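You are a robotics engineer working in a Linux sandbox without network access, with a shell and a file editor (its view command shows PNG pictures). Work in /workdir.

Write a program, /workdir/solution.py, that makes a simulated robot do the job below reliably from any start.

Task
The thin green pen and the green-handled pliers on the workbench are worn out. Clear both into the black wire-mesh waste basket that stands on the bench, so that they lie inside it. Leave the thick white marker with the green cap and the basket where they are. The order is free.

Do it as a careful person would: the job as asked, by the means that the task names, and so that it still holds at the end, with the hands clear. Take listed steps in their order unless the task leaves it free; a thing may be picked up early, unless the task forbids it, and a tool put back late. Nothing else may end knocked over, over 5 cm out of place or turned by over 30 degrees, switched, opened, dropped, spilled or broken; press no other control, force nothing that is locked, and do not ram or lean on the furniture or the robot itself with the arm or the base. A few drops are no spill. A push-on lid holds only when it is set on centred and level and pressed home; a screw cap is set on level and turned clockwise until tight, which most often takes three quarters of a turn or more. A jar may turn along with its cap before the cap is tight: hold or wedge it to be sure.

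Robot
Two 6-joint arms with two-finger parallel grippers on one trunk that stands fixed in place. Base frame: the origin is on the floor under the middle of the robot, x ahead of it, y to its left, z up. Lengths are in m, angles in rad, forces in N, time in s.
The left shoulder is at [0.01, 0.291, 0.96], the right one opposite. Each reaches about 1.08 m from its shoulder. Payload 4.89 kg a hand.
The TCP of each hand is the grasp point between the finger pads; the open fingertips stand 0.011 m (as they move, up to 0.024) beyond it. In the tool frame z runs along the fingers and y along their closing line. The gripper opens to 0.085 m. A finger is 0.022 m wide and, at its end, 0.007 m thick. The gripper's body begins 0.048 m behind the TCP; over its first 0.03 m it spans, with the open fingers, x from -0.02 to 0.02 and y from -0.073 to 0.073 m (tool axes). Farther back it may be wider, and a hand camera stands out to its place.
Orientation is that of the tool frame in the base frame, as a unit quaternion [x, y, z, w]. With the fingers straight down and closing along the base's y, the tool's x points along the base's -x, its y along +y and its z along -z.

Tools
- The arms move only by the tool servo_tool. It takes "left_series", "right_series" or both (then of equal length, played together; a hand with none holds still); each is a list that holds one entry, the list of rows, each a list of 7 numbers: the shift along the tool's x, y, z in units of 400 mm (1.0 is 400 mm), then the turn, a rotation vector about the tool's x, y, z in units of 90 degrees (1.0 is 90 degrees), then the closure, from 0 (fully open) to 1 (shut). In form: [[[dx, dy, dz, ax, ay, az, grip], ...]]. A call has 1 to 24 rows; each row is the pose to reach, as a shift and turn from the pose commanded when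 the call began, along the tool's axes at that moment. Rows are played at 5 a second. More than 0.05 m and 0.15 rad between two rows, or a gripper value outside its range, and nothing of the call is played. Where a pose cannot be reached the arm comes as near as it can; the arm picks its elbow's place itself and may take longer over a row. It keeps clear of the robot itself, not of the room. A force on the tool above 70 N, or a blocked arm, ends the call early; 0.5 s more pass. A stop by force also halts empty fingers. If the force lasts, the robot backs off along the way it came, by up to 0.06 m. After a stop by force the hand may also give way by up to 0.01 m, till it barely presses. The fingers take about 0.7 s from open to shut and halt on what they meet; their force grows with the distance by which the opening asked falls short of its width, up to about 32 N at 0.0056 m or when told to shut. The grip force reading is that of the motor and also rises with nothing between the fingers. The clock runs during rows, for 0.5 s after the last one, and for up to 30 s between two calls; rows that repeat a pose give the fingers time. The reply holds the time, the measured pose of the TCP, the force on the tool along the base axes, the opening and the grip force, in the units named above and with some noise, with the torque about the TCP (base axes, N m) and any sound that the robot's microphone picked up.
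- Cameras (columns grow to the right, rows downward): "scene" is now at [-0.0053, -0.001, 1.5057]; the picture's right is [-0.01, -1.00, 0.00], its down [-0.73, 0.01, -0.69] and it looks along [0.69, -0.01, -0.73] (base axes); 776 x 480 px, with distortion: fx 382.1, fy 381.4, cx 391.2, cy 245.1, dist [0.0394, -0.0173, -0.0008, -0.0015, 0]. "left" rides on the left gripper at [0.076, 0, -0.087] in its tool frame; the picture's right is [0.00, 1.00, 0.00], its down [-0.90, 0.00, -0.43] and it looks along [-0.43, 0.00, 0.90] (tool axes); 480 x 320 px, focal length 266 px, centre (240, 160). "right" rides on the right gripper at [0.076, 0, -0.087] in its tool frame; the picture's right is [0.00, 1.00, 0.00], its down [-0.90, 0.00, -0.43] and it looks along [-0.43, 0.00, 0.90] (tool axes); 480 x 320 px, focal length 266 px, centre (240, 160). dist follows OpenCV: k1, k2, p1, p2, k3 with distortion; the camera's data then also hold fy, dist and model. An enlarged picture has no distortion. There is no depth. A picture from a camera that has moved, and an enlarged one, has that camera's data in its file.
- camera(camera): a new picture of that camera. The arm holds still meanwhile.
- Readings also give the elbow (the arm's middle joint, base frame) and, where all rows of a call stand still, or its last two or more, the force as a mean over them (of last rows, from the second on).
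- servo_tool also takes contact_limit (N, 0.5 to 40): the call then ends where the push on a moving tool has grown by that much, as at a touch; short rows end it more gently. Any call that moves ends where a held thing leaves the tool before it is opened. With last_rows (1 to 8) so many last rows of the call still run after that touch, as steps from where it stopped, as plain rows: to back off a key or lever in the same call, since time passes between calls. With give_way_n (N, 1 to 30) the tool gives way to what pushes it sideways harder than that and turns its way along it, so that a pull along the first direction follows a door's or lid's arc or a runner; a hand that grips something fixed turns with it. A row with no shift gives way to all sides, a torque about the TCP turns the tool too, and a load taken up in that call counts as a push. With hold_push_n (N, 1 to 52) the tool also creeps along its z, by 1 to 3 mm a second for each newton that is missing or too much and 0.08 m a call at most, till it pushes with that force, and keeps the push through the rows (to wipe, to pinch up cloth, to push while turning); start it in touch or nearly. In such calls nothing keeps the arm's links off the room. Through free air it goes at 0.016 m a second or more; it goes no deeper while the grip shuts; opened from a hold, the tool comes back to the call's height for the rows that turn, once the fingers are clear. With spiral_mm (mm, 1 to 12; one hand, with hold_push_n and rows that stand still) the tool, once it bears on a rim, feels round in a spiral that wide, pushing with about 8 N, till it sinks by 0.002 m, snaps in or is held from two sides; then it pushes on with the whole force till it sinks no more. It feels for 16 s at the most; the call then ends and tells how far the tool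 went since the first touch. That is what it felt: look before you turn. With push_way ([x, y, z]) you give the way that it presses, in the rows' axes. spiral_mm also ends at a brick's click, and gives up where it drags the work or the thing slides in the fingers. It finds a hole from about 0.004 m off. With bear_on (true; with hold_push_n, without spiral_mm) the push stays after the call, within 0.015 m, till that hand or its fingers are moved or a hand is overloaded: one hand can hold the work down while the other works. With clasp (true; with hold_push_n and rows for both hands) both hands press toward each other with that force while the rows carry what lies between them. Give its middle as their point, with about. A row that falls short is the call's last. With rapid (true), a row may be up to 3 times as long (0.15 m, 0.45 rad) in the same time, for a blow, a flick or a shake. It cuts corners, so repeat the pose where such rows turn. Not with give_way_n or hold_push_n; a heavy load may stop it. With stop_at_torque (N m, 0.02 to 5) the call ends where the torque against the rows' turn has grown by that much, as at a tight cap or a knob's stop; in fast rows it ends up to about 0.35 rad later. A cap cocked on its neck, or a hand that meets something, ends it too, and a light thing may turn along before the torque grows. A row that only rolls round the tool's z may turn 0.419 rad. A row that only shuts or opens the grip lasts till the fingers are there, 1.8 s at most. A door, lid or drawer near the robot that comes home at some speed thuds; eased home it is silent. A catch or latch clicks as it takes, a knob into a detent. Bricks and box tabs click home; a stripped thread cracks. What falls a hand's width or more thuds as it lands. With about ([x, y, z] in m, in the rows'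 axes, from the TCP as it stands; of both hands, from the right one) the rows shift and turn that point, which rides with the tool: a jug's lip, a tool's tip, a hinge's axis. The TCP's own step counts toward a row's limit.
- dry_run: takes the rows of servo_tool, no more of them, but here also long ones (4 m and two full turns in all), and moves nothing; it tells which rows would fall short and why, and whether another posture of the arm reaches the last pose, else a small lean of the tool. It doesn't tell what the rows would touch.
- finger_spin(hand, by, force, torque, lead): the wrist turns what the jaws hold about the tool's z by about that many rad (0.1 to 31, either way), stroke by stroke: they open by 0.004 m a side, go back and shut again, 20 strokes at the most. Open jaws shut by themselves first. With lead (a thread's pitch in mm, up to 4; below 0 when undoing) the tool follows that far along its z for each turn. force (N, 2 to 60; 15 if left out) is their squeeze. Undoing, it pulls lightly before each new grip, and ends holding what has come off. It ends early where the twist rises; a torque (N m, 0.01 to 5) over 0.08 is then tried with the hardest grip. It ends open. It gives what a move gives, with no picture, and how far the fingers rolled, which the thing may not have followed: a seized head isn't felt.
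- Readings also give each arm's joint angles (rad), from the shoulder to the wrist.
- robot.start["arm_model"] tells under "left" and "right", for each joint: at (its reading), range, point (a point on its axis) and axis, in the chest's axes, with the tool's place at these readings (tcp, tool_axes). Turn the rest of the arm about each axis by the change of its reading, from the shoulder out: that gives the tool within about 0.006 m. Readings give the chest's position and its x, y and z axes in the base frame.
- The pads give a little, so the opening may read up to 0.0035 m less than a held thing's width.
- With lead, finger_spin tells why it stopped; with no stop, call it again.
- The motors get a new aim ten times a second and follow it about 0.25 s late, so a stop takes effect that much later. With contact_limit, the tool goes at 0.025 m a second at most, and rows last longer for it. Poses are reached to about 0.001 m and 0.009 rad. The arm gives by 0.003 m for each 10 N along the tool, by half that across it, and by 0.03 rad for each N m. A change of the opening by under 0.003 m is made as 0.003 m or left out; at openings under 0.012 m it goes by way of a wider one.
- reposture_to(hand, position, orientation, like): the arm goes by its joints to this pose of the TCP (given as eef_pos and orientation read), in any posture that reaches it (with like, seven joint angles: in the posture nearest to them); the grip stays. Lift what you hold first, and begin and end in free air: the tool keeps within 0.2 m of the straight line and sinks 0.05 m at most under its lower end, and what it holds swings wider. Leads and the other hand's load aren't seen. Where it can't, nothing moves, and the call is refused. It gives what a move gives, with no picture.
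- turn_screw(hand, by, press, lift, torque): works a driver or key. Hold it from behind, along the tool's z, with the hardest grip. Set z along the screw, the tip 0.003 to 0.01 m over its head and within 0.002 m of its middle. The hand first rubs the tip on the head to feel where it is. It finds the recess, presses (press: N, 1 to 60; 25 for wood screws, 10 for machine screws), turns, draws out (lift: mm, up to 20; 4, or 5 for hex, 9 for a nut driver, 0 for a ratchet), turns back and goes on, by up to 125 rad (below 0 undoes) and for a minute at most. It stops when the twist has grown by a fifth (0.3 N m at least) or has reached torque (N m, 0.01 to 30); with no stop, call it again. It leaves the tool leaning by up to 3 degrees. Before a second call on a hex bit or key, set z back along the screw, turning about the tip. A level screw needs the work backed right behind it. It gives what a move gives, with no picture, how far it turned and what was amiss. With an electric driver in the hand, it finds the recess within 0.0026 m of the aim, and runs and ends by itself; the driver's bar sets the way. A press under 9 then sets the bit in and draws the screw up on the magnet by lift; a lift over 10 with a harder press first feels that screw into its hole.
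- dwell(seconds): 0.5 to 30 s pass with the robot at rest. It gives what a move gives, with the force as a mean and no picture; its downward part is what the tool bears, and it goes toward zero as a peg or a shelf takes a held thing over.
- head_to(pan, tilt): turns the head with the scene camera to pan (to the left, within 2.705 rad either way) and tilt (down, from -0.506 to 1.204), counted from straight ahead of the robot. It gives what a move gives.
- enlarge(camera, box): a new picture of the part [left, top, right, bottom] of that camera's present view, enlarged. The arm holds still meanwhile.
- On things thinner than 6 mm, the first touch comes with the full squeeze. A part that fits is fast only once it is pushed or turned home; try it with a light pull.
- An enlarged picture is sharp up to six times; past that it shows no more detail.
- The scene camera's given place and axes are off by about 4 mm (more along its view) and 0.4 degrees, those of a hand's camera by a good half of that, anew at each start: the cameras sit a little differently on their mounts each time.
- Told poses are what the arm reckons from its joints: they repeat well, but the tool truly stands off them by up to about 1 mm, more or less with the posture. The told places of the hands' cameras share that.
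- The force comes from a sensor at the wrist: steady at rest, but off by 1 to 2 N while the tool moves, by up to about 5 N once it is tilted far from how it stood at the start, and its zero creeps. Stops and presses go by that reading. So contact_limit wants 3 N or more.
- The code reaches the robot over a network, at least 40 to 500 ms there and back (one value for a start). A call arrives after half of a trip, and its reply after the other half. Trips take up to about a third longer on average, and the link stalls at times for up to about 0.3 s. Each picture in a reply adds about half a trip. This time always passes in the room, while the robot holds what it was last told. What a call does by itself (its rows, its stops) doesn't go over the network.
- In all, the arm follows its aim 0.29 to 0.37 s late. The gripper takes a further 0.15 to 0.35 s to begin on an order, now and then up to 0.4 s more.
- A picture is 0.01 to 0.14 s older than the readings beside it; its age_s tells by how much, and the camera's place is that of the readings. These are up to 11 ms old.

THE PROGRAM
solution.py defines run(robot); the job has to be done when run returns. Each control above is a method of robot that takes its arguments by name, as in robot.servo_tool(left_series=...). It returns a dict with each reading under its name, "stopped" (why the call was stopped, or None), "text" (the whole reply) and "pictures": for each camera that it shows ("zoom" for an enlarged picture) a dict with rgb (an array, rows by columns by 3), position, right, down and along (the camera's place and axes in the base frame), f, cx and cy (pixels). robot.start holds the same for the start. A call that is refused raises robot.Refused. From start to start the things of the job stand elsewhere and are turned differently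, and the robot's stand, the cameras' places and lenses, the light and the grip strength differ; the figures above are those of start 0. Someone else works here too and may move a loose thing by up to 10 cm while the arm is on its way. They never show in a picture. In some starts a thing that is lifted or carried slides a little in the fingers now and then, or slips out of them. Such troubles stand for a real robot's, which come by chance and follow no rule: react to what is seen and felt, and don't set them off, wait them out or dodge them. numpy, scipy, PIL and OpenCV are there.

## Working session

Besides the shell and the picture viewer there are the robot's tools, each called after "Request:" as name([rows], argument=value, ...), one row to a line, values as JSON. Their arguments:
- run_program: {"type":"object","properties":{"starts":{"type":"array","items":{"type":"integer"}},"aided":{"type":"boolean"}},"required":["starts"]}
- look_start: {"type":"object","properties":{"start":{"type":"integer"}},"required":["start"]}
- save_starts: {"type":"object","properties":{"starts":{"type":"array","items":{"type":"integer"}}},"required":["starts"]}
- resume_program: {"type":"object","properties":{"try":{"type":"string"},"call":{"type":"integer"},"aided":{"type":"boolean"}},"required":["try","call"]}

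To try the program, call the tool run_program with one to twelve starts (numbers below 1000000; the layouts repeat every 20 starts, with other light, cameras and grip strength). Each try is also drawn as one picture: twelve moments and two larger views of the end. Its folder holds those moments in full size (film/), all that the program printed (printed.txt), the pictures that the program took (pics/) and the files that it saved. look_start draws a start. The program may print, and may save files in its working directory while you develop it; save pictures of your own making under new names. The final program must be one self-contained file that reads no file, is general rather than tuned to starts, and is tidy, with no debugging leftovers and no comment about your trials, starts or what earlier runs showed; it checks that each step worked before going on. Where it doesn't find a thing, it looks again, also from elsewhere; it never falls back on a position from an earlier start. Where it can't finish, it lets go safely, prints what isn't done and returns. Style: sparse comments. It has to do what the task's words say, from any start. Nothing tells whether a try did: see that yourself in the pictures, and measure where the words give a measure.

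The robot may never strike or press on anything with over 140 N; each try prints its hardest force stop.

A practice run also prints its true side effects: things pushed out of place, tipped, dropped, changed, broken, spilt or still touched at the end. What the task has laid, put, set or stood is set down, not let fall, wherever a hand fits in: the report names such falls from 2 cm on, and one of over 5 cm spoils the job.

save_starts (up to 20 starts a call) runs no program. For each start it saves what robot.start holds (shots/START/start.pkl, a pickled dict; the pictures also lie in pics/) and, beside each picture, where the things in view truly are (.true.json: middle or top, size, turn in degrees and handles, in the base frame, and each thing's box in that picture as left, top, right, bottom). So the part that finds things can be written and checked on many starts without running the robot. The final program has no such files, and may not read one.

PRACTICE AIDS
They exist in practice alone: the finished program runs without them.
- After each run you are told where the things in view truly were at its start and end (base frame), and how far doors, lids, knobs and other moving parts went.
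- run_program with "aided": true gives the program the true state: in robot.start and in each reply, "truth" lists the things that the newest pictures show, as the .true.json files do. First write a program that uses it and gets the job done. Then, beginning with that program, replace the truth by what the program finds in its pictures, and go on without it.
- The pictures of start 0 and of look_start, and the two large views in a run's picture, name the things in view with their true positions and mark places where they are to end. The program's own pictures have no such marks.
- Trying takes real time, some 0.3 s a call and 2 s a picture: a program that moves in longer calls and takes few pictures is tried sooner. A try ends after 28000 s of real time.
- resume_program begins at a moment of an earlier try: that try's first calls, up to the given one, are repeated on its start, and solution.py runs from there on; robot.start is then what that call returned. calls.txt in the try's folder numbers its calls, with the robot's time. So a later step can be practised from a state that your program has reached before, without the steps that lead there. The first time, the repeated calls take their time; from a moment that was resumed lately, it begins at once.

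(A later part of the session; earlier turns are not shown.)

```bash
cd /workdir && cat dev/p2_arm.py
```

```text
# ---------------------------------------------------------------- arm geometry
# A pose is (x, y, z, yaw, lean x, lean y). With yaw and lean zero the fingers point down and the
# camera is on the robot's side; the lean points where the wrist leans to.

DOWN = np.diag([-1.0, 1.0, -1.0])
FULL_OPENING = 0.0853
OVER_RIM = BENCH + 0.385
HOVER = 0.075
BASKET_GAP = 0.012
FLAT_THINGS = 0.015
MOST_LEAN_TO_CARRY = 0.35
BESIDE_BASKET = 0.25
TOOL_LENGTH, WRIST_LENGTH, WRIST_OFFSET, UPPER_ARM, FOREARM = 0.242, 0.1, 0.134, 0.425, 0.392

Grasp = namedtuple("Grasp", "cost gap pose width opening firm")


def make_pose(xy, z, yaw=0.0, lean=(0.0, 0.0)):
    return np.r_[xy, z, yaw, lean]


def shifted(pose, shift):
    return pose + np.r_[shift, 0, 0, 0]


def tool_axes(poses):
    yaw, lean_x, lean_y = np.moveaxis(poses[..., 3:], -1, 0)
    lean = Rotation.from_rotvec(np.stack([-lean_y, lean_x, 0 * yaw], axis=-1))
    return (lean * Rotation.from_rotvec(np.multiply.outer(yaw, UP))).as_matrix() @ DOWN


def drawn_back(poses, distance):
    fingers = tool_axes(poses)[..., 2]
    return poses - distance * np.concatenate([fingers, 0 * fingers], axis=-1)


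def tip_reach(opening):
    """How far the fingertips stand beyond the TCP."""
    return np.sqrt(0.0572 ** 2 - (opening / 2 - 0.005) ** 2) - 0.0323


def body_balls(opening):
    """Balls (x, y, z, radius) in the tool frame that cover the gripper's body and its camera."""
    knuckle = 0.052 + 0.12 * opening
    return np.vstack([lattice([0], [0], np.arange(-0.11, -0.2, -0.02), [0.04]),
                      lattice([-0.009, 0.009], [-knuckle, knuckle], [-0.058, -0.074], [0.013]),
                      (0.08, 0, -0.099, 0.025), (-0.04, 0, -0.09, 0.02), (-0.04, 0, -0.112, 0.02)])


def finger_balls(opening):
    tip, root = opening / 2 + 0.003, opening / 2 + 0.014
    return np.vstack([lattice([-0.006, 0.006], [-tip, tip], [tip_reach(opening) - 0.005], [0.006]),
                      lattice([-0.008, 0.008], [-root, root], [-0.025], [0.012])])


def thing_balls(thing, spot, pose):
    """Balls that cover a thing, in the frame of the tool that has taken it at this pose."""
    radius = thing.height
    end, side = thing.half_length - radius, thing.width / 2 - radius
    flat = np.array([(end, 0), (0, side), (0, -side), (-end, side), (-end, -side)])
    axes = tool_axes(pose)
    middle = (np.r_[spot.xy, BENCH + radius] - pose[:3]) @ axes * [1, 0, 1]
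    points = middle + flat @ heading(spot.yaw + np.array([0, np.pi / 2])) @ axes
    return np.c_[points, np.full(len(points), radius)]


def to_base(poses, points):
    return poses[:, None, :3] + np.einsum("nij,mj->nmi", tool_axes(poses), points)


class Arm:
    """One arm's reach and its clearance from the basket."""

    def __init__(self, start, side):
        self.side = side
        self.sign = 1 if side == "left" else -1
        self.base = np.add(start["chest position"], start["arm_model"][side]["point"][0])
        self.rest = make_pose((0.5, 0.45 * self.sign), OVER_RIM + 0.03)
        self.opening = FULL_OPENING
        self.load = None

    def bearing(self, point):
        """The direction of the plane in which the arm bends when its wrist is over the point."""
        x, y = np.moveaxis(point[..., :2] - self.base[:2], -1, 0)
        return np.arctan2(y, x) + self.sign * np.arcsin(np.minimum(WRIST_OFFSET / np.hypot(x, y), 1))

    def links(self, poses):
        """Ball centres and radii that cover wrist and forearm, and which poses can be reached."""
        fingers = tool_axes(poses)[..., 2]
        top = poses[:, :3] - TOOL_LENGTH * fingers
        bearing = self.bearing(top)
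        ahead = heading(bearing)
        left = np.cross(UP, ahead)
        corner = top - WRIST_LENGTH * unit(np.cross(fingers, left))
        wrist = corner + self.sign * WRIST_OFFSET * left
        stretch = np.linalg.norm(wrist - self.base, axis=-1)
        cosine = (stretch ** 2 + UPPER_ARM ** 2 - FOREARM ** 2) / (2 * stretch * UPPER_ARM)
        rise = np.arcsin((wrist - self.base)[:, 2] / stretch) + np.arccos(np.clip(cosine, -1, 1))
        elbow = self.base + UPPER_ARM * (np.cos(rise)[:, None] * ahead + np.outer(np.sin(rise), UP))
        inward = -self.sign * 0.016 * left
        parts = ((top + 0.03 * fingers, top - 0.02 * fingers, 3, 0.048), (top, corner, 5, 0.052),
                 (corner, wrist, 7, 0.047), (wrist + inward, elbow + inward, 16, 0.063))
        centres = np.concatenate([np.linspace(a, b, n, axis=1) for a, b, n, _ in parts], axis=1)
        radii = np.concatenate([np.full(n, radius) for _, _, n, radius in parts])
        reachable = (stretch < UPPER_ARM + FOREARM - 0.018) & (np.abs(poses[:, 3] - bearing) < 2.75)
        return centres, radii, reachable

    def clearance(self, poses, basket, opening=None):
        """The least gap of arm, hand or load to the basket or to flat things; -1 out of reach."""
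        opening = opening or self.opening
        low = np.vstack([finger_balls(opening), *([] if self.load is None else self.load)])
        balls = np.vstack([body_balls(opening), low])
        centres, radii, reachable = self.links(poses)
        centres = np.concatenate([centres, to_base(poses, balls[:, :3])], axis=1)
        radii = np.r_[radii, balls[:, 3]]
        r = np.linalg.norm(centres[..., :2] - basket, axis=-1) - FOOT[0]
        z = centres[..., 2] - BENCH
        flare, height = RIM[0] - FOOT[0], RIM[1] + RIM[3] - RIM[2]
        t = np.clip((r * flare + z * height) / (flare ** 2 + height ** 2), 0, 1)
        wall = np.interp(t, [0, 1], [FOOT[2], RIM[2]])
        to_basket = np.hypot(r - t * flare, z - t * height) - wall - radii
        to_bench = (z - radii - FLAT_THINGS)[:, :-len(low)]
        return np.where(reachable, np.c_[to_basket, to_bench].min(axis=1), -1.0)

    def way_clearance(self, poses, basket):
        steps = np.concatenate([np.linspace(a, b, 30) for a, b in zip(poses, poses[1:])])
        return self.clearance(steps, basket).min()

    def above(self, xy, z=OVER_RIM, yaw=0.0):
        """The most upright pose that reaches the point."""
        back = -heading(self.bearing(np.asarray(xy)))[:2]
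        poses = np.array([make_pose(xy, z, yaw, lean * back) for lean in np.arange(0, 0.9, 0.05)])
        reachable = self.links(shifted(poses, 0.015 * UP))[2]
        return poses[reachable.argmax() if reachable.any() else -1]

    def beside(self, pose, basket):
        """A place near the pose where the hand can rise past the basket."""
        away = pose[:2] - basket
        return basket + unit(away) * np.clip(np.linalg.norm(away), 0.27, 0.32)

    def route(self, start, goal, basket):
        """Poses that lead to the goal round the basket, or None."""
        def ways_out(pose):
            if np.linalg.norm(pose[:2] - basket) < FOOT[0]:
                return [[], [self.above(basket, yaw=pose[3])]]
            xy = self.beside(pose, basket)
            low, high = self.above(xy, pose[2] + 0.02, pose[3]), self.above(xy, yaw=pose[3])
            return [[], [high], [low], [low, high]]

        ways = [a + b + c[::-1] + [goal]
                for a, b, c in product(ways_out(start), ([], [self.rest]), ways_out(goal))]
        ways.sort(key=len)
        at_ends = self.clearance(np.array([start, goal]), basket).min()
        gaps = [self.way_clearance([start] + way, basket) for way in ways]
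        enough = min(0.035, max(gaps) - 0.002)
        if enough < min(0.004, at_ends - 0.005):
            return None
        return next(way for way, gap in zip(ways, gaps) if gap >= enough)

    def plan_grasp(self, thing, spot, basket, yaw_now=0.0):
        return min((self.plan_grip(grip, spot, basket, yaw_now) for grip in thing.grips),
                   key=lambda grasp: grasp.cost)

    def plan_grip(self, grip, spot, basket, yaw_now):
        """The cheapest way to take this grip; the pose is the one with the fingers shut."""
        width = grip.width + (0 if grip.y else 3.1 * spot.spread * (abs(grip.x - PIVOT) + 0.011))
        opening = min(width + 0.023, FULL_OPENING)
        play = (opening - width) / 2 - 0.005
        flip, pitch, roll, aside = lattice(
            [0, np.pi], span(1.05, 0.15), span(0.09, 0.045), [-play, 0, play]).T
        direction = spot.yaw - np.sign(grip.y) * spot.spread
        along, across = plane_axes(direction)
        xy = spot.xy + hinged(grip[:2], spot.spread) @ plane_axes(spot.yaw) + np.outer(aside, across)
        z = BENCH + 0.011 * np.abs(np.sin(pitch)) + opening / 2 * np.abs(roll)
        bearing = self.bearing(spot.xy)
        yaw = bearing + wrap(direction + flip - bearing)
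        poses = drawn_back(np.c_[xy, z, yaw, np.outer(pitch, along) + np.outer(roll, across)],
                           tip_reach(grip.width))
        gap = np.min([self.clearance(drawn_back(poses, back), basket, opening)
                      for back in (0, HOVER / 2, HOVER)], axis=0) - (play < 0)
        reach = opening / 2 + np.array([0.001, 0.005, 0.009])
        prints = lattice(span(0.012, 0.004), np.r_[-reach, reach])
        blocked = spot.view.read(spot.view.clutter, np.c_[xy, yaw], prints)
        firm = grip.firm & (np.abs(pitch) < MOST_LEAN_TO_CARRY)
        cost = (1.5 * np.abs(pitch) + 8 * np.abs(roll) + 30 * np.abs(aside) + 15 * abs(grip.x)
                + 0.1 * np.abs(yaw) + 0.15 * np.abs(yaw - yaw_now) + 4 * blocked + 5 * ~firm
                + np.interp(gap, [-1, 0, 0.005, 0.012, 0.035], [1000, 12, 3, 0.6, 0])
                + 3 * np.linalg.norm(spot.xy - self.base[:2]))
        i = cost.argmin()
        return Grasp(cost[i], gap[i], poses[i], grip.width, opening, firm[i])

    def plan_pull(self, pose, spot, basket):
        """How far the hand can draw a thing sideways, away from the basket."""
        aside = spot.xy[1] - basket[1]
        shift = np.copysign(max(BESIDE_BASKET - abs(aside), 0), aside)
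        poses = np.linspace(pose, shifted(pose, (0, shift, 0)), 20)
        gaps = np.minimum.accumulate(self.clearance(poses, basket))
        return poses[gaps > min(gaps[0], BASKET_GAP) - 0.002][-1]

    def plan_release(self, basket):
        """The pose that brings the load lowest in the basket before the wrist nears the rim."""
        entry = self.above(basket)
        x, y, lean_x, lean_y = lattice(np.arange(-0.05, 0.031, 0.01), span(0.03, 0.01),
                                       np.arange(-0.2, 0.46, 0.05), span(0.1, 0.1)).T
        poses = np.c_[basket + np.c_[x, y], np.full(len(x), BENCH + 0.2), 0 * x, lean_x, lean_y]
        poses = poses[self.clearance(poses, basket) > BASKET_GAP]
        for step in (0.064, 0.032, 0.016, 0.008, 0.004, 0.002):
            lower = shifted(poses, -step * UP)
            free = self.clearance(lower, basket) > BASKET_GAP
            poses[free] = lower[free]
        load = to_base(poses, self.load[:, :3])
        own_side = self.sign * (load[..., 1].mean(axis=1) - basket[1])
        cost = load[..., 2].min(axis=1) + load[..., 2].mean(axis=1) - 0.3 * own_side
        for pose in poses[np.argsort(cost)]:
            if self.way_clearance([entry, pose], basket) > BASKET_GAP - 0.001:
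                return pose
        return None
```

```bash
cd /workdir && cat dev/p3_job.py; cat dev/exp_head.py; cat dev/exp2.py; cat dev/stat.py
```

```text
# ---------------------------------------------------------------- the job

ATTEMPTS = 10
VIEWPOINTS = (0.5, -0.6), (0.82, 0.6)
LOOKOUTS = np.array([(0, 0.25), (0.05, 0.55), (0.2, 0.15), (0.2, -0.15), (0, -0.25), (0.05, -0.55)])


class Trouble(Exception):
    """A step did not work out."""


class Job:
    def __init__(self, robot):
        self.robot = robot
        self.readings = robot.start
        self.arms = [Arm(robot.start, side) for side in ("left", "right")]
        self.basket = None

    # -- moving

    def pose(self, arm):
        position = np.array(self.readings[f"{arm.side}_eef_pos"])
        axes = Rotation.from_quat(self.readings[f"{arm.side}_orientation"]).as_matrix()
        lean = -axes[:2, 2] / np.sinc(np.arccos(min(-axes[2, 2], 1)) / np.pi)
        turn = tool_axes(make_pose((0, 0), 0, 0, lean)).T @ axes
        bearing = arm.bearing(position)
        return np.r_[position, bearing + wrap(np.arctan2(turn[0, 1], turn[0, 0]) - bearing), lean]

    def width(self, arm):
        return self.readings[f"{arm.side}_gripper_width"]

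    def play(self, arm, poses, **options):
        here = self.pose(arm)
        axes = tool_axes(here)
        shifts = (poses[:, :3] - here[:3]) @ axes / 0.4
        turns = Rotation.from_matrix(axes.T @ tool_axes(poses)).as_rotvec() / (np.pi / 2)
        closure = 1.0 if arm.load is not None else np.clip(1 - arm.opening / FULL_OPENING, 0, 1)
        rows = np.c_[shifts, turns, np.full(len(poses), closure)].tolist()
        self.readings = self.robot.servo_tool(**{f"{arm.side}_series": [rows]}, **options)
        print("DBG note", self.readings["time_s"], n) if (n := [l for l in self.readings["text"].split("\n") if ":" not in l]) else 0

    def move(self, arm, goal, step=0.045):
        """Goes straight to the pose, easing in and out."""
        while True:
            here = self.pose(arm)
            change = goal - here
            rows = np.pi / 2 * max(np.linalg.norm(change[:3]) / step, np.linalg.norm(change[3:]) / 0.14)
            parts = max(1, np.ceil(rows / 23))
            count = max(1, int(np.ceil(rows / parts)))
            eased = (1 - np.cos(np.pi * np.r_[1:count + 1, count] / count)) / 2
            self.play(arm, here + np.outer(eased / parts, change))
            if self.readings["stopped"]:
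                raise Trouble(self.readings["stopped"])
            if parts == 1:
                break
        if np.linalg.norm(self.pose(arm)[:3] - goal[:3]) > 0.015:
            raise Trouble(f"the {arm.side} hand fell short of its aim")

    def feel(self, arm, goal):
        """Creeps toward the pose; tells whether a touch ended the way."""
        here = self.pose(arm)
        count = int(np.clip(np.linalg.norm(goal[:3] - here[:3]) / 0.003, 1, 24))
        self.play(arm, np.linspace(here, goal, count + 1)[1:], contact_limit=4.5)
        return bool(self.readings["stopped"])

    def travel(self, arm, goal):
        way = arm.route(self.pose(arm), goal, self.basket)
        if way is None:
            raise Trouble("no clear way round the basket")
        for pose in way:
            self.move(arm, pose)

    def work_fingers(self, arm):
        for _ in range(3):
            before = self.width(arm)
            self.play(arm, np.tile(self.pose(arm), (2, 1)))
            if abs(self.width(arm) - before) < 0.001:
                break

    def open(self, arm):
        arm.load = None
        self.work_fingers(arm)

    def back_off(self, arm, distance):
        self.move(arm, drawn_back(self.pose(arm), distance), step=0.02)

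    def let_go(self, arm):
        """Empties the hand; a load that is still up in the air is first set down."""
        self.work_fingers(arm)
        here = self.pose(arm)
        inside = np.linalg.norm(here[:2] - self.basket) < FOOT[0] and here[2] < BENCH + RIM[1]
        if self.width(arm) > 0.004 and here[2] > BENCH + 0.045 and not inside:
            xy = self.basket + [0, BESIDE_BASKET * arm.sign]
            self.travel(arm, arm.above(xy, here[2]))
            self.feel(arm, arm.above(xy, BENCH + 0.012))
        self.open(arm)

    def retire(self, arm):
        if arm.load is not None:
            self.let_go(arm)
        if self.pose(arm)[2] < BENCH + 0.055:
            self.back_off(arm, HOVER)
        if np.linalg.norm(self.pose(arm) - arm.rest) > 0.03:
            self.travel(arm, arm.rest)

    def retire_all(self, but=None):
        for arm in self.arms:
            if arm is not but:
                self.retire(arm)

    # -- looking

    def picture(self, camera):
        return self.robot.camera(camera=camera)["pictures"][camera]

    def close_up(self, camera, picture, area):
        u, v = project(picture, lattice(area[:2], area[2:], [BENCH]))
        height, width = picture["rgb"].shape[:2]
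        box = np.clip([u.min(), v.min(), u.max(), v.max()], 0, [width, height] * 2).astype(int)
        if min(box[2:] - box[:2]) < 30:
            return picture
        return self.robot.enlarge(camera=camera, box=box.tolist())["pictures"]["zoom"]

    def glance_at_basket(self):
        """Places the basket roughly with the head camera, from other angles if need be."""
        spots = []
        for pan, tilt in ((0.0, 0.75), (0.25, 0.6), (-0.25, 0.6), (0.0, 0.9)):
            self.readings = self.robot.head_to(pan=pan, tilt=tilt)
            spots.append(find_basket(self.picture("scene"), BENCH_AREA))
            print("DBG basket", spots[-1][:2])
            if spots[-1].score > BASKET_SEEN:
                break
        self.basket = best(spots).xy

    def centre_over_basket(self, arm):
        """Brings the hand over the basket and measures the basket's place with the hand camera."""
        for _ in range(4):
            self.travel(arm, arm.above(np.clip(self.basket, *VIEWPOINTS)))
            spot = find_basket(self.picture(arm.side), around(self.pose(arm), 0.16))
            print("DBG over", spot[:2])
            shift = np.linalg.norm(spot.xy - self.basket)
            if spot.score < BASKET_SEEN and shift > 0.01:
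                self.glance_at_basket()
                continue
            self.basket = spot.xy
            if shift < 0.03:
                return
        raise Trouble("the basket does not show under the hand")

    def in_basket(self, spot):
        return spot.score > THING_SEEN and np.linalg.norm(spot.xy - self.basket) < FOOT[0] - 0.012

    def look_down(self, arm, thing, xy):
        self.retire_all(but=arm)
        self.travel(arm, arm.above(np.clip(xy - [0.05, 0], *VIEWPOINTS)))
        picture = self.picture(arm.side)
        guess = find_thing([picture], thing, BENCH_AREA)
        print("DBG guess", thing.name, guess[:4])
        detail = self.close_up(arm.side, picture, around(guess.xy, 0.1))
        return find_thing([picture, detail], thing, around(guess.xy, 0.16))

    def look_close(self, arm, thing, spot):
        """Where the thing is now, and whether that is away from the spot."""
        seen = find_thing([self.picture(arm.side)], thing, around(spot.xy, 0.22))
        print("DBG close", seen[:4])
        along, across = np.abs(plane_axes(spot.yaw) @ (seen.xy - spot.xy))
        moved = along > 0.014 or across > 0.005 or abs(wrap(seen.yaw - spot.yaw)) > 0.12
        if moved and seen.score < THING_SEEN:
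            raise Trouble(f"lost sight of the {thing.name}")
        return seen, moved

    def arm_near(self, xy):
        return max(self.arms, key=lambda arm: arm.sign * xy[1])

    def search(self, thing):
        """The head camera hints where to look; the hand cameras look there, then elsewhere."""
        self.retire_all()
        scene = self.picture("scene")
        details = [self.close_up("scene", scene, (*BENCH_AREA[:2], y - 0.25, y + 0.25))
                   for y in (-0.5, 0.5, 0.0)]
        hint = find_thing([scene, *details], thing, BENCH_AREA)
        print("DBG hint", thing.name, hint[:4])
        self.centre_over_basket(self.arm_near(hint.xy))
        for xy in (hint.xy, self.basket, *(self.basket + LOOKOUTS)):
            spot = self.look_down(self.arm_near(xy), thing, xy)
            print("DBG down", thing.name, spot[:4])
            if spot.score > THING_SEEN:
                return spot
        return None

    # -- handling

    def check_place(self, arm, thing, spot):
        seen, moved = self.look_close(arm, thing, spot)
        if moved:
            raise Trouble(f"the place of the {thing.name} has changed")
        return seen

    def check_hold(self, arm, grasp):
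        if not 0.6 * grasp.width < self.width(arm) < 1.25 * grasp.width:
            raise Trouble(f"the {arm.side} hand has no proper hold")

    def line_up(self, arm, thing, spot):
        """Brings the open hand over the thing until a close look agrees with the aim."""
        for _ in range(6):
            here = self.pose(arm)
            grasp = arm.plan_grasp(thing, spot, self.basket, here[3])
            print("DBG plan", grasp)
            if grasp.gap < 0:
                raise Trouble(f"no room to grip the {thing.name}")
            aim = drawn_back(grasp.pose, HOVER)
            if np.linalg.norm((aim - here)[:3]) < 0.025 and np.linalg.norm((aim - here)[3:]) < 0.2:
                return spot, grasp
            arm.opening = grasp.opening
            self.travel(arm, aim)
            spot, _ = self.look_close(arm, thing, spot)
        raise Trouble(f"could not line up with the {thing.name}")

    def seize(self, arm, thing, spot, grasp):
        # The fingers grow longer as they shut, so after touching the bench they give way by that much.
        touch = drawn_back(grasp.pose, tip_reach(grasp.opening) - tip_reach(grasp.width))
        steepness = -tool_axes(touch)[2, 2]
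        arm.opening = grasp.opening
        self.move(arm, drawn_back(touch, 0.024 / steepness), step=0.025)
        self.check_place(arm, thing, spot)
        if not self.feel(arm, drawn_back(touch, -0.008 / steepness)):
            raise Trouble("the fingers did not meet the bench")
        print("DBG touch", round(self.pose(arm)[2] - touch[2], 4), self.readings["time_s"])
        pose = shifted(grasp.pose, (self.pose(arm)[2] - touch[2] + 0.001) * UP)
        self.move(arm, pose)
        spot = self.check_place(arm, thing, spot)
        arm.load = thing_balls(thing, spot, pose) if grasp.firm else []
        self.work_fingers(arm)
        print("DBG grip", self.width(arm), (self.pose(arm) - pose).round(4), self.readings[f"{arm.side}_contact_force"])
        self.check_hold(arm, grasp)

    def pull_clear(self, arm, spot):
        raised = shifted(self.pose(arm), 0.003 * UP)
        self.move(arm, raised)
        self.move(arm, arm.plan_pull(raised, spot, self.basket), step=0.02)
        self.open(arm)

    def carry(self, arm, grasp):
        """Keeps the load low until it is beside the basket, then takes it over the rim."""
        self.back_off(arm, 0.055)
        self.check_hold(arm, grasp)
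        for z in (self.pose(arm)[2], OVER_RIM):
            self.travel(arm, arm.above(self.basket + [0, BESIDE_BASKET * arm.sign], z))
            self.check_hold(arm, grasp)
        self.centre_over_basket(arm)
        self.check_hold(arm, grasp)

    def deposit(self, arm):
        entry, release = arm.above(self.basket), arm.plan_release(self.basket)
        if release is None:
            raise Trouble("the hand does not fit into the basket")
        print("DBG release", release.round(3), to_base(release[None], arm.load[:, :3])[0, :, 2].round(3))
        self.move(arm, entry)
        self.move(arm, entry + 0.85 * (release - entry), step=0.03)
        self.feel(arm, release)
        print("DBG low", self.readings["stopped"], self.width(arm), self.readings["time_s"])
        self.open(arm)
        self.move(arm, entry, step=0.03)

    def clear_away(self, thing):
        """Tells whether the thing has ended up in the basket."""
        released = False
        for _ in range(ATTEMPTS):
            with self.surviving_trouble():
                spot = self.search(thing)
                if spot is None:
                    print(f"Cannot see the {thing.name}" + (" after letting go in the basket." if released else "."))
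                    return released
                if self.in_basket(spot):
                    return True
                released = False
                arm = min(self.arms, key=lambda arm: arm.plan_grasp(thing, spot, self.basket).cost)
                self.retire_all(but=arm)
                spot, grasp = self.line_up(arm, thing, spot)
                self.seize(arm, thing, spot, grasp)
                if not grasp.firm:
                    self.pull_clear(arm, spot)
                    continue
                self.carry(arm, grasp)
                self.deposit(arm)
                released = True
                if self.in_basket(self.look_down(arm, thing, self.basket)):
                    return True
        return False

    @contextmanager
    def surviving_trouble(self):
        try:
            yield
        except (Trouble, self.robot.Refused) as trouble:
            print(f"Setback: {trouble}")
            print("DBG at", self.readings["time_s"], [self.pose(arm).round(3) for arm in self.arms])


def run(robot):
    job = Job(robot)
    cleared = set()
    with job.surviving_trouble():
        for arm in job.arms:
            job.move(arm, arm.rest)
        job.glance_at_basket()
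        for thing in (PEN, PLIERS) * 2:
            if thing.name not in cleared and job.clear_away(thing):
                cleared.add(thing.name)
        for _ in range(3):
            with job.surviving_trouble():
                job.retire_all()
                break
    for thing in (PEN, PLIERS):
        print(f"{thing.name}: " + ("in the basket" if thing.name in cleared else "NOT DONE"))


import builtins
_log = open("dbg.txt", "w")
np.set_printoptions(suppress=True, precision=4, linewidth=200)
def print(*a):
    builtins.print(*a, file=_log, flush=True)
    if not str(a[0]).startswith("DBG"): builtins.print(*a)

_carry = Job.carry
_left = {"left": 2, "right": 2}
def _test_carry(self, arm, grasp):
    if not _left[arm.side]: return _carry(self, arm, grasp)
    _left[arm.side] -= 1
    rng = np.random.default_rng(int(self.readings["time_s"] * 1000))
    self.back_off(arm, 0.055)
    for z in (self.pose(arm)[2], OVER_RIM):
        self.travel(arm, arm.above(self.basket + [0, BESIDE_BASKET * arm.sign], z))
    r = rng.uniform(0.135, 0.16)
    self.travel(arm, arm.above(self.basket + [0, r * arm.sign]))
    self.open(arm)
    raise Trouble(f"TEST released at r {r:.3f}")
Job.carry = _test_carry
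import sys,re,collections
for f in sys.argv[1:]:
    D=collections.defaultdict(list); notes=[]
    for l in open(f):
        l=re.sub(r'np\.float\d+|array|[()\[\]\',]|DBG ',' ',l.rstrip()); w=l.split(); k=w[0]
        if k in('basket','over','close'): D[k].append(float(w[3]))
        elif k in('hint','guess','down'): D[k].append(float(w[4]))
        elif k in('touch','grip'): D[k].append(float(w[1])*10)
        elif k=='low':
            if w[1]!='None': notes.append(' '.join(w)[:75])
        elif k in('plan','release') or l.endswith('in the basket'): pass
        elif k=='at': notes[-1]+=' @'+w[1]+' z '+w[4]+'/'+w[10]
        else: notes.append(' '.join(w)[:70])
    print(f.split('/')[1],' | '.join(k+' '+' '.join(f'{x*100:.0f}' for x in v) for k,v in D.items()))
    for n in notes: print('     ',n)
```

```bash
cd /workdir && ls runs | tail -5; ls runs/011_start0 runs/011_start0/pics | head -60; grep -n -E "close|touch|Setback|down|plan" runs/011_start0/dbg.txt | cut -c1-220 | head -60
```

```text
010_start9
011_start0
011_start12
011_start13
011_start23
runs/011_start0:
calls.txt
dbg.txt
film
film.png
pics
printed.txt
solution.py

runs/011_start0/pics:
000_left.json
000_left.png
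000_right.json
000_right.png
000_scene.json
000_scene.png
005_scene.json
005_scene.png
006_scene.json
006_scene.png
007_zoom.json
007_zoom.png
008_zoom.json
008_zoom.png
009_zoom.json
009_zoom.png
012_right.json
012_right.png
014_right.json
014_right.png
015_zoom.json
015_zoom.png
019_right.json
019_right.png
021_right.json
021_right.png
025_scene.json
025_scene.png
026_zoom.json
026_zoom.png
027_zoom.json
027_zoom.png
028_zoom.json
028_zoom.png
031_right.json
031_right.png
033_right.json
033_right.png
034_zoom.json
034_zoom.png
038_right.json
038_right.png
040_right.json
040_right.png
044_right.json
044_right.png
057_scene.json
057_scene.png
058_zoom.json
058_zoom.png
5:DBG down pen (array([ 0.5961, -0.3778]), np.float64(0.8792177438735962), np.float64(-1.638062789394613), np.float64(0.0))
6:DBG plan Grasp(cost=np.float64(2.019132110154307), gap=np.float64(0.05490000000000009), pose=array([ 0.5959, -0.3798,  0.8049,  1.5035,  0.    ,  0.    ]), width=0.01, opening=np.float64(0.033), firm=np.True_)
7:DBG close (array([ 0.6006, -0.3742]), np.float64(0.9060575366020203), np.float64(-1.638062789394613), np.float64(0.0))
8:DBG plan Grasp(cost=np.float64(2.045053992672285), gap=np.float64(0.05490000000000009), pose=array([ 0.607 , -0.3767,  0.8049,  1.5035,  0.    ,  0.    ]), width=0.01, opening=np.float64(0.033), firm=np.True_)
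9:DBG close (array([ 0.701 , -0.3884]), np.float64(0.7762303352355957), np.float64(-1.4702634015954639), np.float64(0.0))
10:Setback: the place of the pen has changed
15:DBG down pen (array([ 0.695 , -0.3859]), np.float64(0.9177834391593933), np.float64(-1.4897963267948966), np.float64(0.0))
16:DBG plan Grasp(cost=np.float64(2.3092070267562694), gap=np.float64(0.05490000000000009), pose=array([ 0.6951, -0.3879,  0.8049, -1.4898,  0.    ,  0.    ]), width=0.01, opening=np.float64(0.033), firm=np.True_)
17:DBG close (array([ 0.6974, -0.3871]), np.float64(0.8921752572059631), np.float64(-1.4702634015954639), np.float64(0.0))
18:DBG plan Grasp(cost=np.float64(2.0946961658827448), gap=np.float64(0.05490000000000009), pose=array([ 0.6976, -0.3891,  0.8049, -1.4703,  0.    ,  0.    ]), width=0.01, opening=np.float64(0.033), firm=np.True_)
19:DBG close (array([ 0.6973, -0.387 ]), np.float64(0.8988271355628967), np.float64(-1.46452986419518), np.float64(0.0))
20:DBG touch 0.0001 66.0
21:DBG close (array([ 0.6978, -0.388 ]), np.float64(0.8850914618243486), np.float64(-1.46452986419518), np.float64(0.0))
23:Setback: TEST released at r 0.143
28:DBG down pen (array([ 0.6698, -0.1539]), np.float64(0.7036454677581787), np.float64(-0.28206585039886534), np.float64(0.0))
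29:DBG plan Grasp(cost=np.float64(11.150000314715184), gap=np.float64(0.01142518658810616), pose=array([ 0.7308, -0.1805,  0.8082, -0.2821,  0.5512, -0.2534]), width=0.01, opening=np.float64(0.033), firm=np.False_)
30:DBG close (array([ 0.6674, -0.1511]), np.float64(0.8506932854652405), np.float64(-0.28206585039886534), np.float64(0.0))
31:DBG plan Grasp(cost=np.float64(11.665248444851041), gap=np.float64(0.007774132770898076), pose=array([ 0.7285, -0.1777,  0.8082, -0.2821,  0.5512, -0.2534]), width=0.01, opening=np.float64(0.033), firm=np.False_)
32:DBG close (array([ 0.6696, -0.1513]), np.float64(0.7585831880569458), np.float64(-0.28206585039886534), np.float64(0.0))
33:DBG touch 0.0006 112.6
34:DBG close (array([ 0.6687, -0.1509]), np.float64(0.8084538578987122), np.float64(-0.27579938779914936), np.float64(0.0))
36:Setback: the right hand has no proper hold
41:DBG down pen (array([ 0.6678, -0.1584]), np.float64(0.7067266702651978), np.float64(-0.3360658503988656), np.float64(0.0))
42:DBG plan Grasp(cost=np.float64(9.857406186493444), gap=np.float64(0.013822348621521756), pose=array([ 0.7277, -0.1873,  0.8075, -0.3361,  0.5516, -0.2403]), width=0.01, opening=np.float64(0.033), firm=np.False_)
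43:DBG close (array([ 0.6644, -0.1551]), np.float64(0.859714150428772), np.float64(-0.3290658503988655), np.float64(0.0))
44:DBG plan Grasp(cost=np.float64(10.188047866540504), gap=np.float64(0.012843318610529295), pose=array([ 0.7241, -0.1846,  0.8082, -0.3291,  0.5387, -0.2791]), width=0.01, opening=np.float64(0.033), firm=np.False_)
45:DBG close (array([ 0.6667, -0.1559]), np.float64(0.8261147737503052), np.float64(-0.3287993877991493), np.float64(0.0))
46:DBG touch 0.0007 153.3
47:DBG close (array([ 0.6666, -0.1553]), np.float64(0.8007042966171625), np.float64(-0.32206585039886537), np.float64(0.0))
49:Setback: the right hand has no proper hold
54:DBG down pen (array([ 0.6639, -0.1645]), np.float64(0.795415997505188), np.float64(-0.3427993877991491), np.float64(0.0))
55:DBG plan Grasp(cost=np.float64(9.483209989887536), gap=np.float64(0.013729289588405996), pose=array([ 0.7239, -0.1928,  0.8068, -0.3428,  0.5651, -0.2017]), width=0.01, opening=np.float64(0.033), firm=np.False_)
56:DBG close (array([ 0.663 , -0.1622]), np.float64(0.8847200870513916), np.float64(-0.3360658503988656), np.float64(0.0))
57:DBG plan Grasp(cost=np.float64(9.739317756825663), gap=np.float64(0.015778252827075012), pose=array([ 0.7229, -0.1911,  0.8075, -0.3361,  0.5516, -0.2403]), width=0.01, opening=np.float64(0.033), firm=np.False_)
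58:DBG close (array([ 0.6623, -0.162 ]), np.float64(0.8874771595001221), np.float64(-0.335799387799149), np.float64(0.0))
59:DBG touch 0.0002 193.5
60:DBG close (array([ 0.6647, -0.1624]), np.float64(0.8800670504570007), np.float64(-0.3290658503988655), np.float64(0.0))
62:Setback: the right hand has no proper hold
67:DBG down pen (array([ 0.66  , -0.1702]), np.float64(0.7851438522338867), np.float64(-0.3560658503988656), np.float64(0.0))
68:DBG plan Grasp(cost=np.float64(9.278397576942151), gap=np.float64(0.013560580641174859), pose=array([ 0.722 , -0.1932,  0.8068, -0.3561,  0.5624, -0.2092]), width=0.01, opening=np.float64(0.033), firm=np.False_)
69:DBG close (array([ 0.6582, -0.1674]), np.float64(0.7747056484222412), np.float64(-0.3560658503988656), np.float64(0.0))
70:DBG plan Grasp(cost=np.float64(9.354621035177267), gap=np.float64(0.015995866974516562), pose=array([ 0.7178, -0.1965,  0.8068, -0.3561,  0.5624, -0.2092]), width=0.01, opening=np.float64(0.033), firm=np.False_)
71:DBG close (array([ 0.6603, -0.1681]), np.float64(0.8521959185600281), np.float64(-0.3560658503988656), np.float64(0.0))
72:DBG touch 0.0002 232.1
73:DBG close (array([ 0.6598, -0.1676]), np.float64(0.8586872816085815), np.float64(-0.3490658503988655), np.float64(0.0))
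75:Setback: the right hand has no proper hold
80:DBG down pen (array([ 0.6555, -0.1777]), np.float64(0.7554857730865479), np.float64(-0.36306585039886574), np.float64(0.0))
81:DBG plan Grasp(cost=np.float64(9.075015880724383), gap=np.float64(0.020616966379497725), pose=array([ 0.7173, -0.2012,  0.8068, -0.3631,  0.5609, -0.2131]), width=0.01, opening=np.float64(0.033), firm=np.False_)
82:DBG close (array([ 0.6527, -0.1749]), np.float64(0.7805248498916626), np.float64(-0.3560658503988656), np.float64(0.0))
83:DBG plan Grasp(cost=np.float64(9.134033922298258), gap=np.float64(0.01610438991375371), pose=array([ 0.7146, -0.1979,  0.8068, -0.3561,  0.5624, -0.2092]), width=0.01, opening=np.float64(0.033), firm=np.False_)
84:DBG close (array([ 0.6538, -0.1751]), np.float64(0.811788022518158), np.float64(-0.3490658503988655), np.float64(0.0))
85:DBG touch 0.0003 271.4
86:DBG close (array([ 0.6553, -0.1756]), np.float64(0.7661401033401489), np.float64(-0.3490658503988655), np.float64(0.0))
91:DBG down pen (array([ 0.6543, -0.288 ]), np.float64(0.7888724207878113), np.float64(-0.37633231299858183), np.float64(0.0))
92:DBG plan Grasp(cost=np.float64(1.950802747324607), gap=np.float64(0.05490000000000009), pose=array([ 0.6561, -0.2888,  0.8049, -0.3763,  0.    ,  0.    ]), width=0.01, opening=np.float64(0.033), firm=np.True_)
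93:DBG close (array([ 0.6557, -0.287 ]), np.float64(0.7110235691070557), np.float64(-0.3903323129985816), np.float64(0.0))
94:DBG plan Grasp(cost=np.float64(1.901094787694868), gap=np.float64(0.05490000000000009), pose=array([ 0.6575, -0.2878,  0.8049, -0.3903,  0.    ,  0.    ]), width=0.01, opening=np.float64(0.033), firm=np.True_)
95:DBG close (array([ 0.6561, -0.2865]), np.float64(0.7116326689720154), np.float64(-0.3693323129985817), np.float64(0.0))
96:DBG touch 0.0001 311.1
97:DBG close (array([ 0.6253, -0.273 ]), np.float64(0.6293884515762329), np.float64(2.712260340591211), np.float64(0.0))
```

```bash
cd /workdir && sed -n 91,130p runs/011_start0/dbg.txt | grep -E "close|touch|Setback|down" | cut -c1-160; grep -n -E "^ *[0-9]+" runs/011_start0/calls.txt | awk '$0 ~ /camera/' | sed -n 1,200p | grep -E " 3(0|1)[0-9]\." | head; head -3 runs/011_start0/calls.txt; cat dev/layers.py dev/mt.py
```

```text
DBG down pen (array([ 0.6543, -0.288 ]), np.float64(0.7888724207878113), np.float64(-0.37633231299858183), np.float64(0.0))
DBG close (array([ 0.6557, -0.287 ]), np.float64(0.7110235691070557), np.float64(-0.3903323129985816), np.float64(0.0))
DBG close (array([ 0.6561, -0.2865]), np.float64(0.7116326689720154), np.float64(-0.3693323129985817), np.float64(0.0))
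DBG touch 0.0001 311.1
DBG close (array([ 0.6253, -0.273 ]), np.float64(0.6293884515762329), np.float64(2.712260340591211), np.float64(0.0))
Setback: the place of the pen has changed
DBG down pen (array([ 0.6543, -0.2879]), np.float64(0.7835255265235901), np.float64(-0.3690658503988655), np.float64(0.0))
DBG close (array([ 0.6554, -0.2866]), np.float64(0.7144800424575806), np.float64(-0.3830658503988653), np.float64(0.0))
DBG close (array([ 0.6566, -0.2868]), np.float64(0.6901639699935913), np.float64(-0.3690658503988655), np.float64(0.0))
DBG touch -0.0 340.1
DBG close (array([ 0.626 , -0.2736]), np.float64(0.6403073221386215), np.float64(2.718260340591211), np.float64(0.0))
Setback: the place of the pen has changed
DBG down pen (array([ 0.6543, -0.2879]), np.float64(0.7794895768165588), np.float64(-0.3690658503988655), np.float64(0.0))
DBG close (array([ 0.6554, -0.2866]), np.float64(0.701740562915802), np.float64(-0.3830658503988653), np.float64(0.0))
DBG close (array([ 0.6558, -0.2866]), np.float64(0.7128779292106628), np.float64(-0.3693323129985817), np.float64(0.0))
DBG touch -0.0001 369.6
DBG close (array([ 0.6265, -0.2736]), np.float64(0.6124275765087113), np.float64(2.712260340591211), np.float64(0.0))
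Setback: the place of the pen has changed
DBG down pliers (array([0.7155, 0.3422]), np.float32(0.9049211), np.float64(-3.0883261909900765), np.float64(0.0105))
DBG close (array([0.7153, 0.3414]), np.float32(0.9150012), np.float64(-3.088592653589793), np.float64(0.0))
176:176 305.3 s camera
178:178 308.0 s camera
181:181 312.3 s camera
184:184 318.8 s camera
1 3.5 s servo_tool
2 7.0 s servo_tool
3 8.1 s head_to
import sys; sys.path.insert(0,'dev')
from p1_see import *; from ld import load
rows=[]
for a in sys.argv[1:]:
    f,n=a.split(':'); th=PEN if n=='pen' else PLIERS
    p=load(f); r=find_thing([p],th,BENCH_AREA); v=TopView([p],around(r.xy,.1),BENCH+th.height)
    up=lambda x:cv2.cvtColor(cv2.resize(np.uint8(x*255),(320,320)),cv2.COLOR_GRAY2BGR)
    rows.append(np.hstack([cv2.resize(p['rgb'][...,::-1],(480,320)),up(v.green),up(v.clutter)])); print(f,r[:4])
cv2.imwrite('dev/a.png',np.vstack(rows))
import sys,cv2,numpy as np
out,cols,w=sys.argv[1],int(sys.argv[2]),int(sys.argv[3]); fs=sys.argv[4:]
ims=[]
for f in fs:
    im=cv2.imread(f); h=int(w*2/3); s=min(w/im.shape[1],h/im.shape[0])
    im=cv2.resize(im,None,fx=s,fy=s,interpolation=cv2.INTER_AREA if s<1 else cv2.INTER_CUBIC)
    c=np.zeros((h,w,3),np.uint8); c[:min(h,im.shape[0]),:min(w,im.shape[1])]=im[:h,:w]
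    cv2.putText(c,f.split('/')[-1],(3,14),0,0.45,(0,255,255),1); ims.append(c)
while len(ims)%cols: ims.append(np.zeros_like(ims[0]))
cv2.imwrite(out,np.vstack([np.hstack(ims[i:i+cols]) for i in range(0,len(ims),cols)]))
```

```bash
cd /workdir && python3 dev/layers.py runs/011_start0/pics/176_right.png:pen runs/011_start0/pics/178_right.png:pen runs/011_start0/pics/181_right.png:pen
```

```text
Traceback (most recent call last):
  File "/workdir/dev/layers.py", line 6, in <module>
    p=load(f); r=find_thing([p],th,BENCH_AREA); v=TopView([p],around(r.xy,.1),BENCH+th.height)
  File "/workdir/dev/ld.py", line 4, in load
    c=json.load(open(f+'.json'))
                ~~~~^^^^^^^^^^^
FileNotFoundError: [Errno 2] No such file or directory: 'runs/011_start0/pics/176_right.json'
```

View /workdir/dev/a.png

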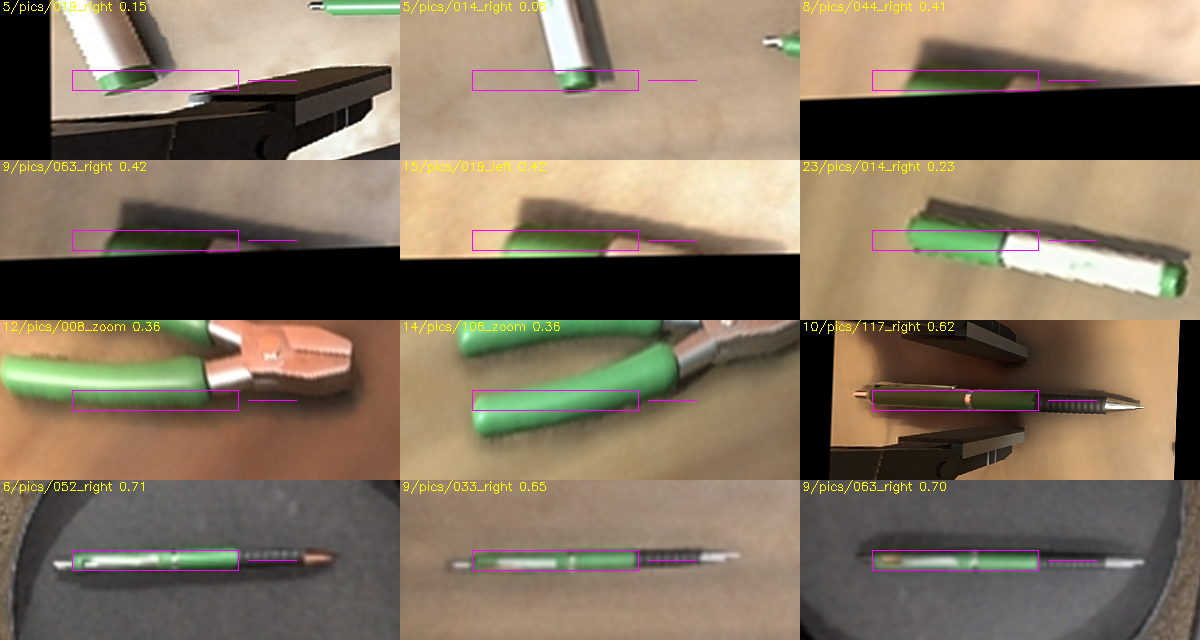

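```bash
cd /workdir && ls runs/011_start0/pics | tail -5; python3 dev/layers.py runs/011_start0/pics/176_right:pen runs/011_start0/pics/178_right:pen runs/011_start0/pics/181_right:pen
```

```text
540_right.png
542_right.json
542_right.png
545_right.json
545_right.pngTraceback (most recent call last):
  File "/workdir/dev/layers.py", line 6, in <module>
    p=load(f); r=find_thing([p],th,BENCH_AREA); v=TopView([p],around(r.xy,.1),BENCH+th.height)
  File "/workdir/dev/ld.py", line 4, in load
    c=json.load(open(f+'.json'))
                ~~~~^^^^^^^^^^^
FileNotFoundError: [Errno 2] No such file or directory: 'runs/011_start0/pics/176_right.json'
```

```bash
cd /workdir && ls runs/011_start0/pics | grep png | tr '\n' ' '; grep -n -E "close|touch" runs/011_start0/dbg.txt | tail -4 | cut -c1-150
```

```text
000_left.png 000_right.png 000_scene.png 005_scene.png 006_scene.png 007_zoom.png 008_zoom.png 009_zoom.png 012_right.png 014_right.png 015_zoom.png 019_right.png 021_right.png 025_scene.png 026_zoom.png 027_zoom.png 028_zoom.png 031_right.png 033_right.png 034_zoom.png 038_right.png 040_right.png 044_right.png 057_scene.png 058_zoom.png 059_zoom.png 060_zoom.png 063_right.png 065_right.png 066_zoom.png 070_right.png 073_right.png 076_right.png 086_scene.png 087_zoom.png 088_zoom.png 089_zoom.png 092_right.png 094_right.png 095_zoom.png 099_right.png 101_right.png 105_right.png 114_scene.png 115_zoom.png 116_zoom.png 117_zoom.png 119_right.png 122_right.png 123_zoom.png 126_right.png 129_right.png 132_right.png 141_scene.png 142_zoom.png 143_zoom.png 144_zoom.png 146_right.png 148_right.png 149_zoom.png 153_right.png 155_right.png 159_right.png 168_scene.png 169_zoom.png 170_zoom.png 171_zoom.png 173_right.png 175_right.png 176_zoom.png 180_right.png 182_right.png 185_right.png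 195_scene.png 196_zoom.png 197_zoom.png 198_zoom.png 200_right.png 202_right.png 203_zoom.png 206_right.png 208_right.png 211_right.png 214_scene.png 215_zoom.png 216_zoom.png 217_zoom.png 219_right.png 221_right.png 222_zoom.png 224_right.png 227_right.png 230_right.png 233_scene.png 234_zoom.png 235_zoom.png 236_zoom.png 238_right.png 240_right.png 241_zoom.png 243_right.png 246_right.png 249_right.png 252_scene.png 253_zoom.png 254_zoom.png 255_zoom.png 257_left.png 259_left.png 260_zoom.png 262_left.png 264_left.png 268_left.png 278_scene.png 279_zoom.png 280_zoom.png 281_zoom.png 283_left.png 285_left.png 286_zoom.png 289_left.png 291_left.png 295_left.png 304_scene.png 305_zoom.png 306_zoom.png 307_zoom.png 309_left.png 311_left.png 312_zoom.png 314_left.png 316_left.png 320_left.png 330_scene.png 331_zoom.png 332_zoom.png 333_zoom.png 335_left.png 337_left.png 338_zoom.png 341_left.png 343_left.png 346_left.png 354_left.png 363_left.png 364_zoom.png 366_scene.png 367_zoom.png 368_zoom.png 369_zoom.png 371_right.png 373_right.png 374_zoom.png 376_right.png 378_right.png 381_right.png 384_scene.png 385_zoom.png 386_zoom.png 387_zoom.png 389_right.png 391_right.png 392_zoom.png 394_right.png 396_right.png 399_right.png 402_scene.png 403_zoom.png 404_zoom.png 405_zoom.png 407_right.png 409_right.png 410_zoom.png 412_right.png 414_right.png 417_right.png 420_scene.png 421_zoom.png 422_zoom.png 423_zoom.png 425_right.png 427_right.png 428_zoom.png 430_right.png 432_right.png 435_right.png 438_scene.png 439_zoom.png 440_zoom.png 441_zoom.png 443_right.png 445_right.png 446_zoom.png 449_right.png 451_right.png 454_right.png 457_scene.png 458_zoom.png 459_zoom.png 460_zoom.png 462_right.png 464_right.png 465_zoom.png 468_right.png 470_right.png 473_right.png 476_scene.png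 477_zoom.png 478_zoom.png 479_zoom.png 481_right.png 483_right.png 484_zoom.png 486_right.png 488_right.png 491_right.png 494_scene.png 495_zoom.png 496_zoom.png 497_zoom.png 499_right.png 501_right.png 502_zoom.png 504_right.png 506_right.png 509_right.png 512_scene.png 513_zoom.png 514_zoom.png 515_zoom.png 517_right.png 519_right.png 520_zoom.png 522_right.png 524_right.png 527_right.png 530_scene.png 531_zoom.png 532_zoom.png 533_zoom.png 535_right.png 537_right.png 538_zoom.png 540_right.png 542_right.png 545_right.png 289:DBG close (array([ 0.6559, -0.2871]), np.float64(0.7376955151557922), np.float64(-0.3820658503988654), np.float64(0.0))
291:DBG close (array([ 0.6571, -0.2868]), np.float64(0.699324369430542), np.float64(-0.3690658503988655), np.float64(0.0))
292:DBG touch -0.0 874.6
293:DBG close (array([ 0.626 , -0.2736]), np.float64(0.6499576568603516), np.float64(2.725260340591211), np.float64(0.0))
```

```bash
cd /workdir && python3 dev/layers.py runs/011_start0/pics/180_right:pen runs/011_start0/pics/182_right:pen runs/011_start0/pics/185_right:pen
```

```text
runs/011_start0/pics/180_right (array([ 0.65214308, -0.17469545]), np.float64(0.7804979085922241), np.float64(-0.3560658503988656), np.float64(0.0))
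runs/011_start0/pics/182_right (array([ 0.65364308, -0.17519545]), np.float64(0.8134493231773376), np.float64(-0.3560658503988656), np.float64(0.0))
runs/011_start0/pics/185_right (array([ 0.65564308, -0.17569545]), np.float64(0.7676334977149963), np.float64(-0.3560658503988656), np.float64(0.0))
```

View /workdir/dev/a.png

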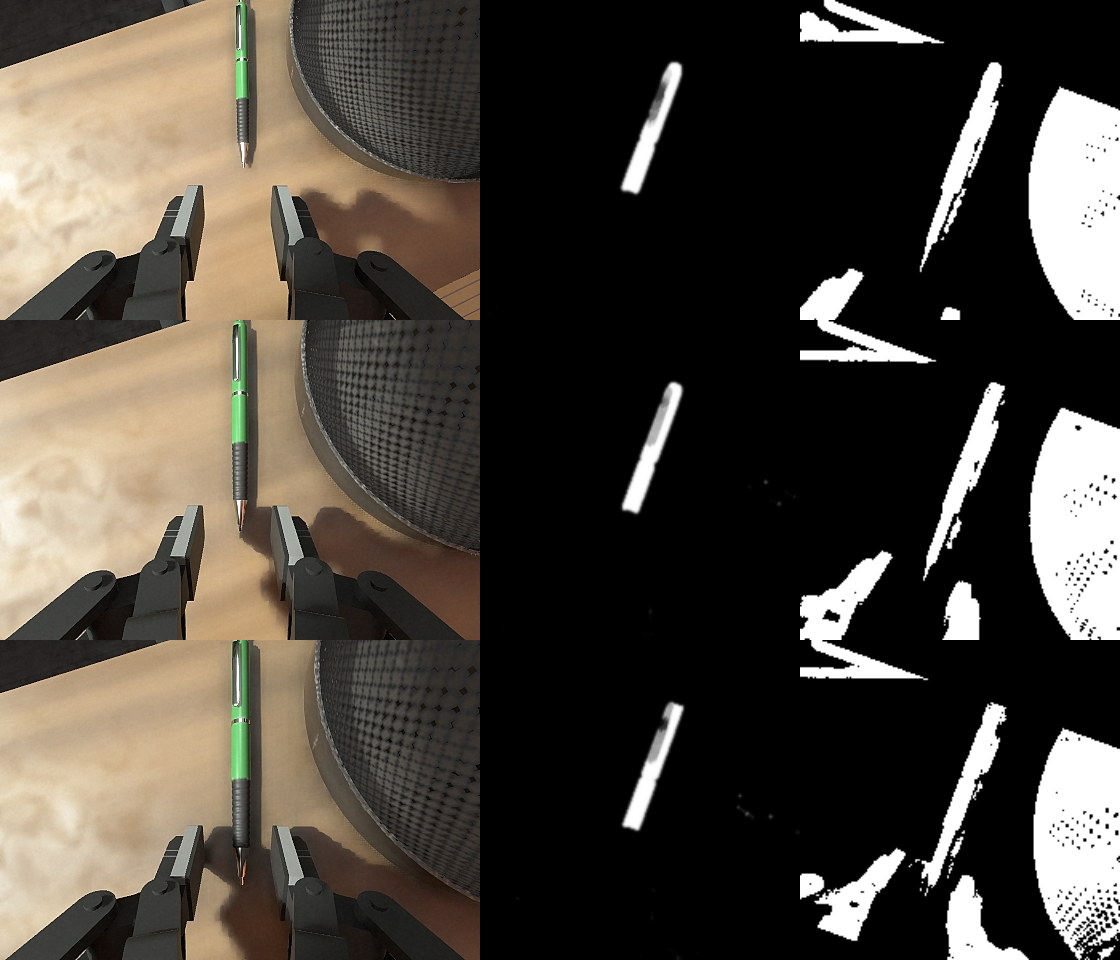

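```bash
cd /workdir && python3 dev/layers.py runs/011_start0/pics/206_right:pen runs/011_start0/pics/208_right:pen runs/011_start0/pics/211_right:pen
```

```text
runs/011_start0/pics/206_right (array([ 0.65514308, -0.28669545]), np.float64(0.7102566361427307), np.float64(-0.38806585039886565), np.float64(0.0))
runs/011_start0/pics/208_right (array([ 0.65589193, -0.28650891]), np.float64(0.7096015810966492), np.float64(-0.37633231299858183), np.float64(0.0))
runs/011_start0/pics/211_right (array([ 0.62685692, -0.27380455]), np.float64(0.631558667843592), np.float64(2.7185268031909278), np.float64(0.0))
```

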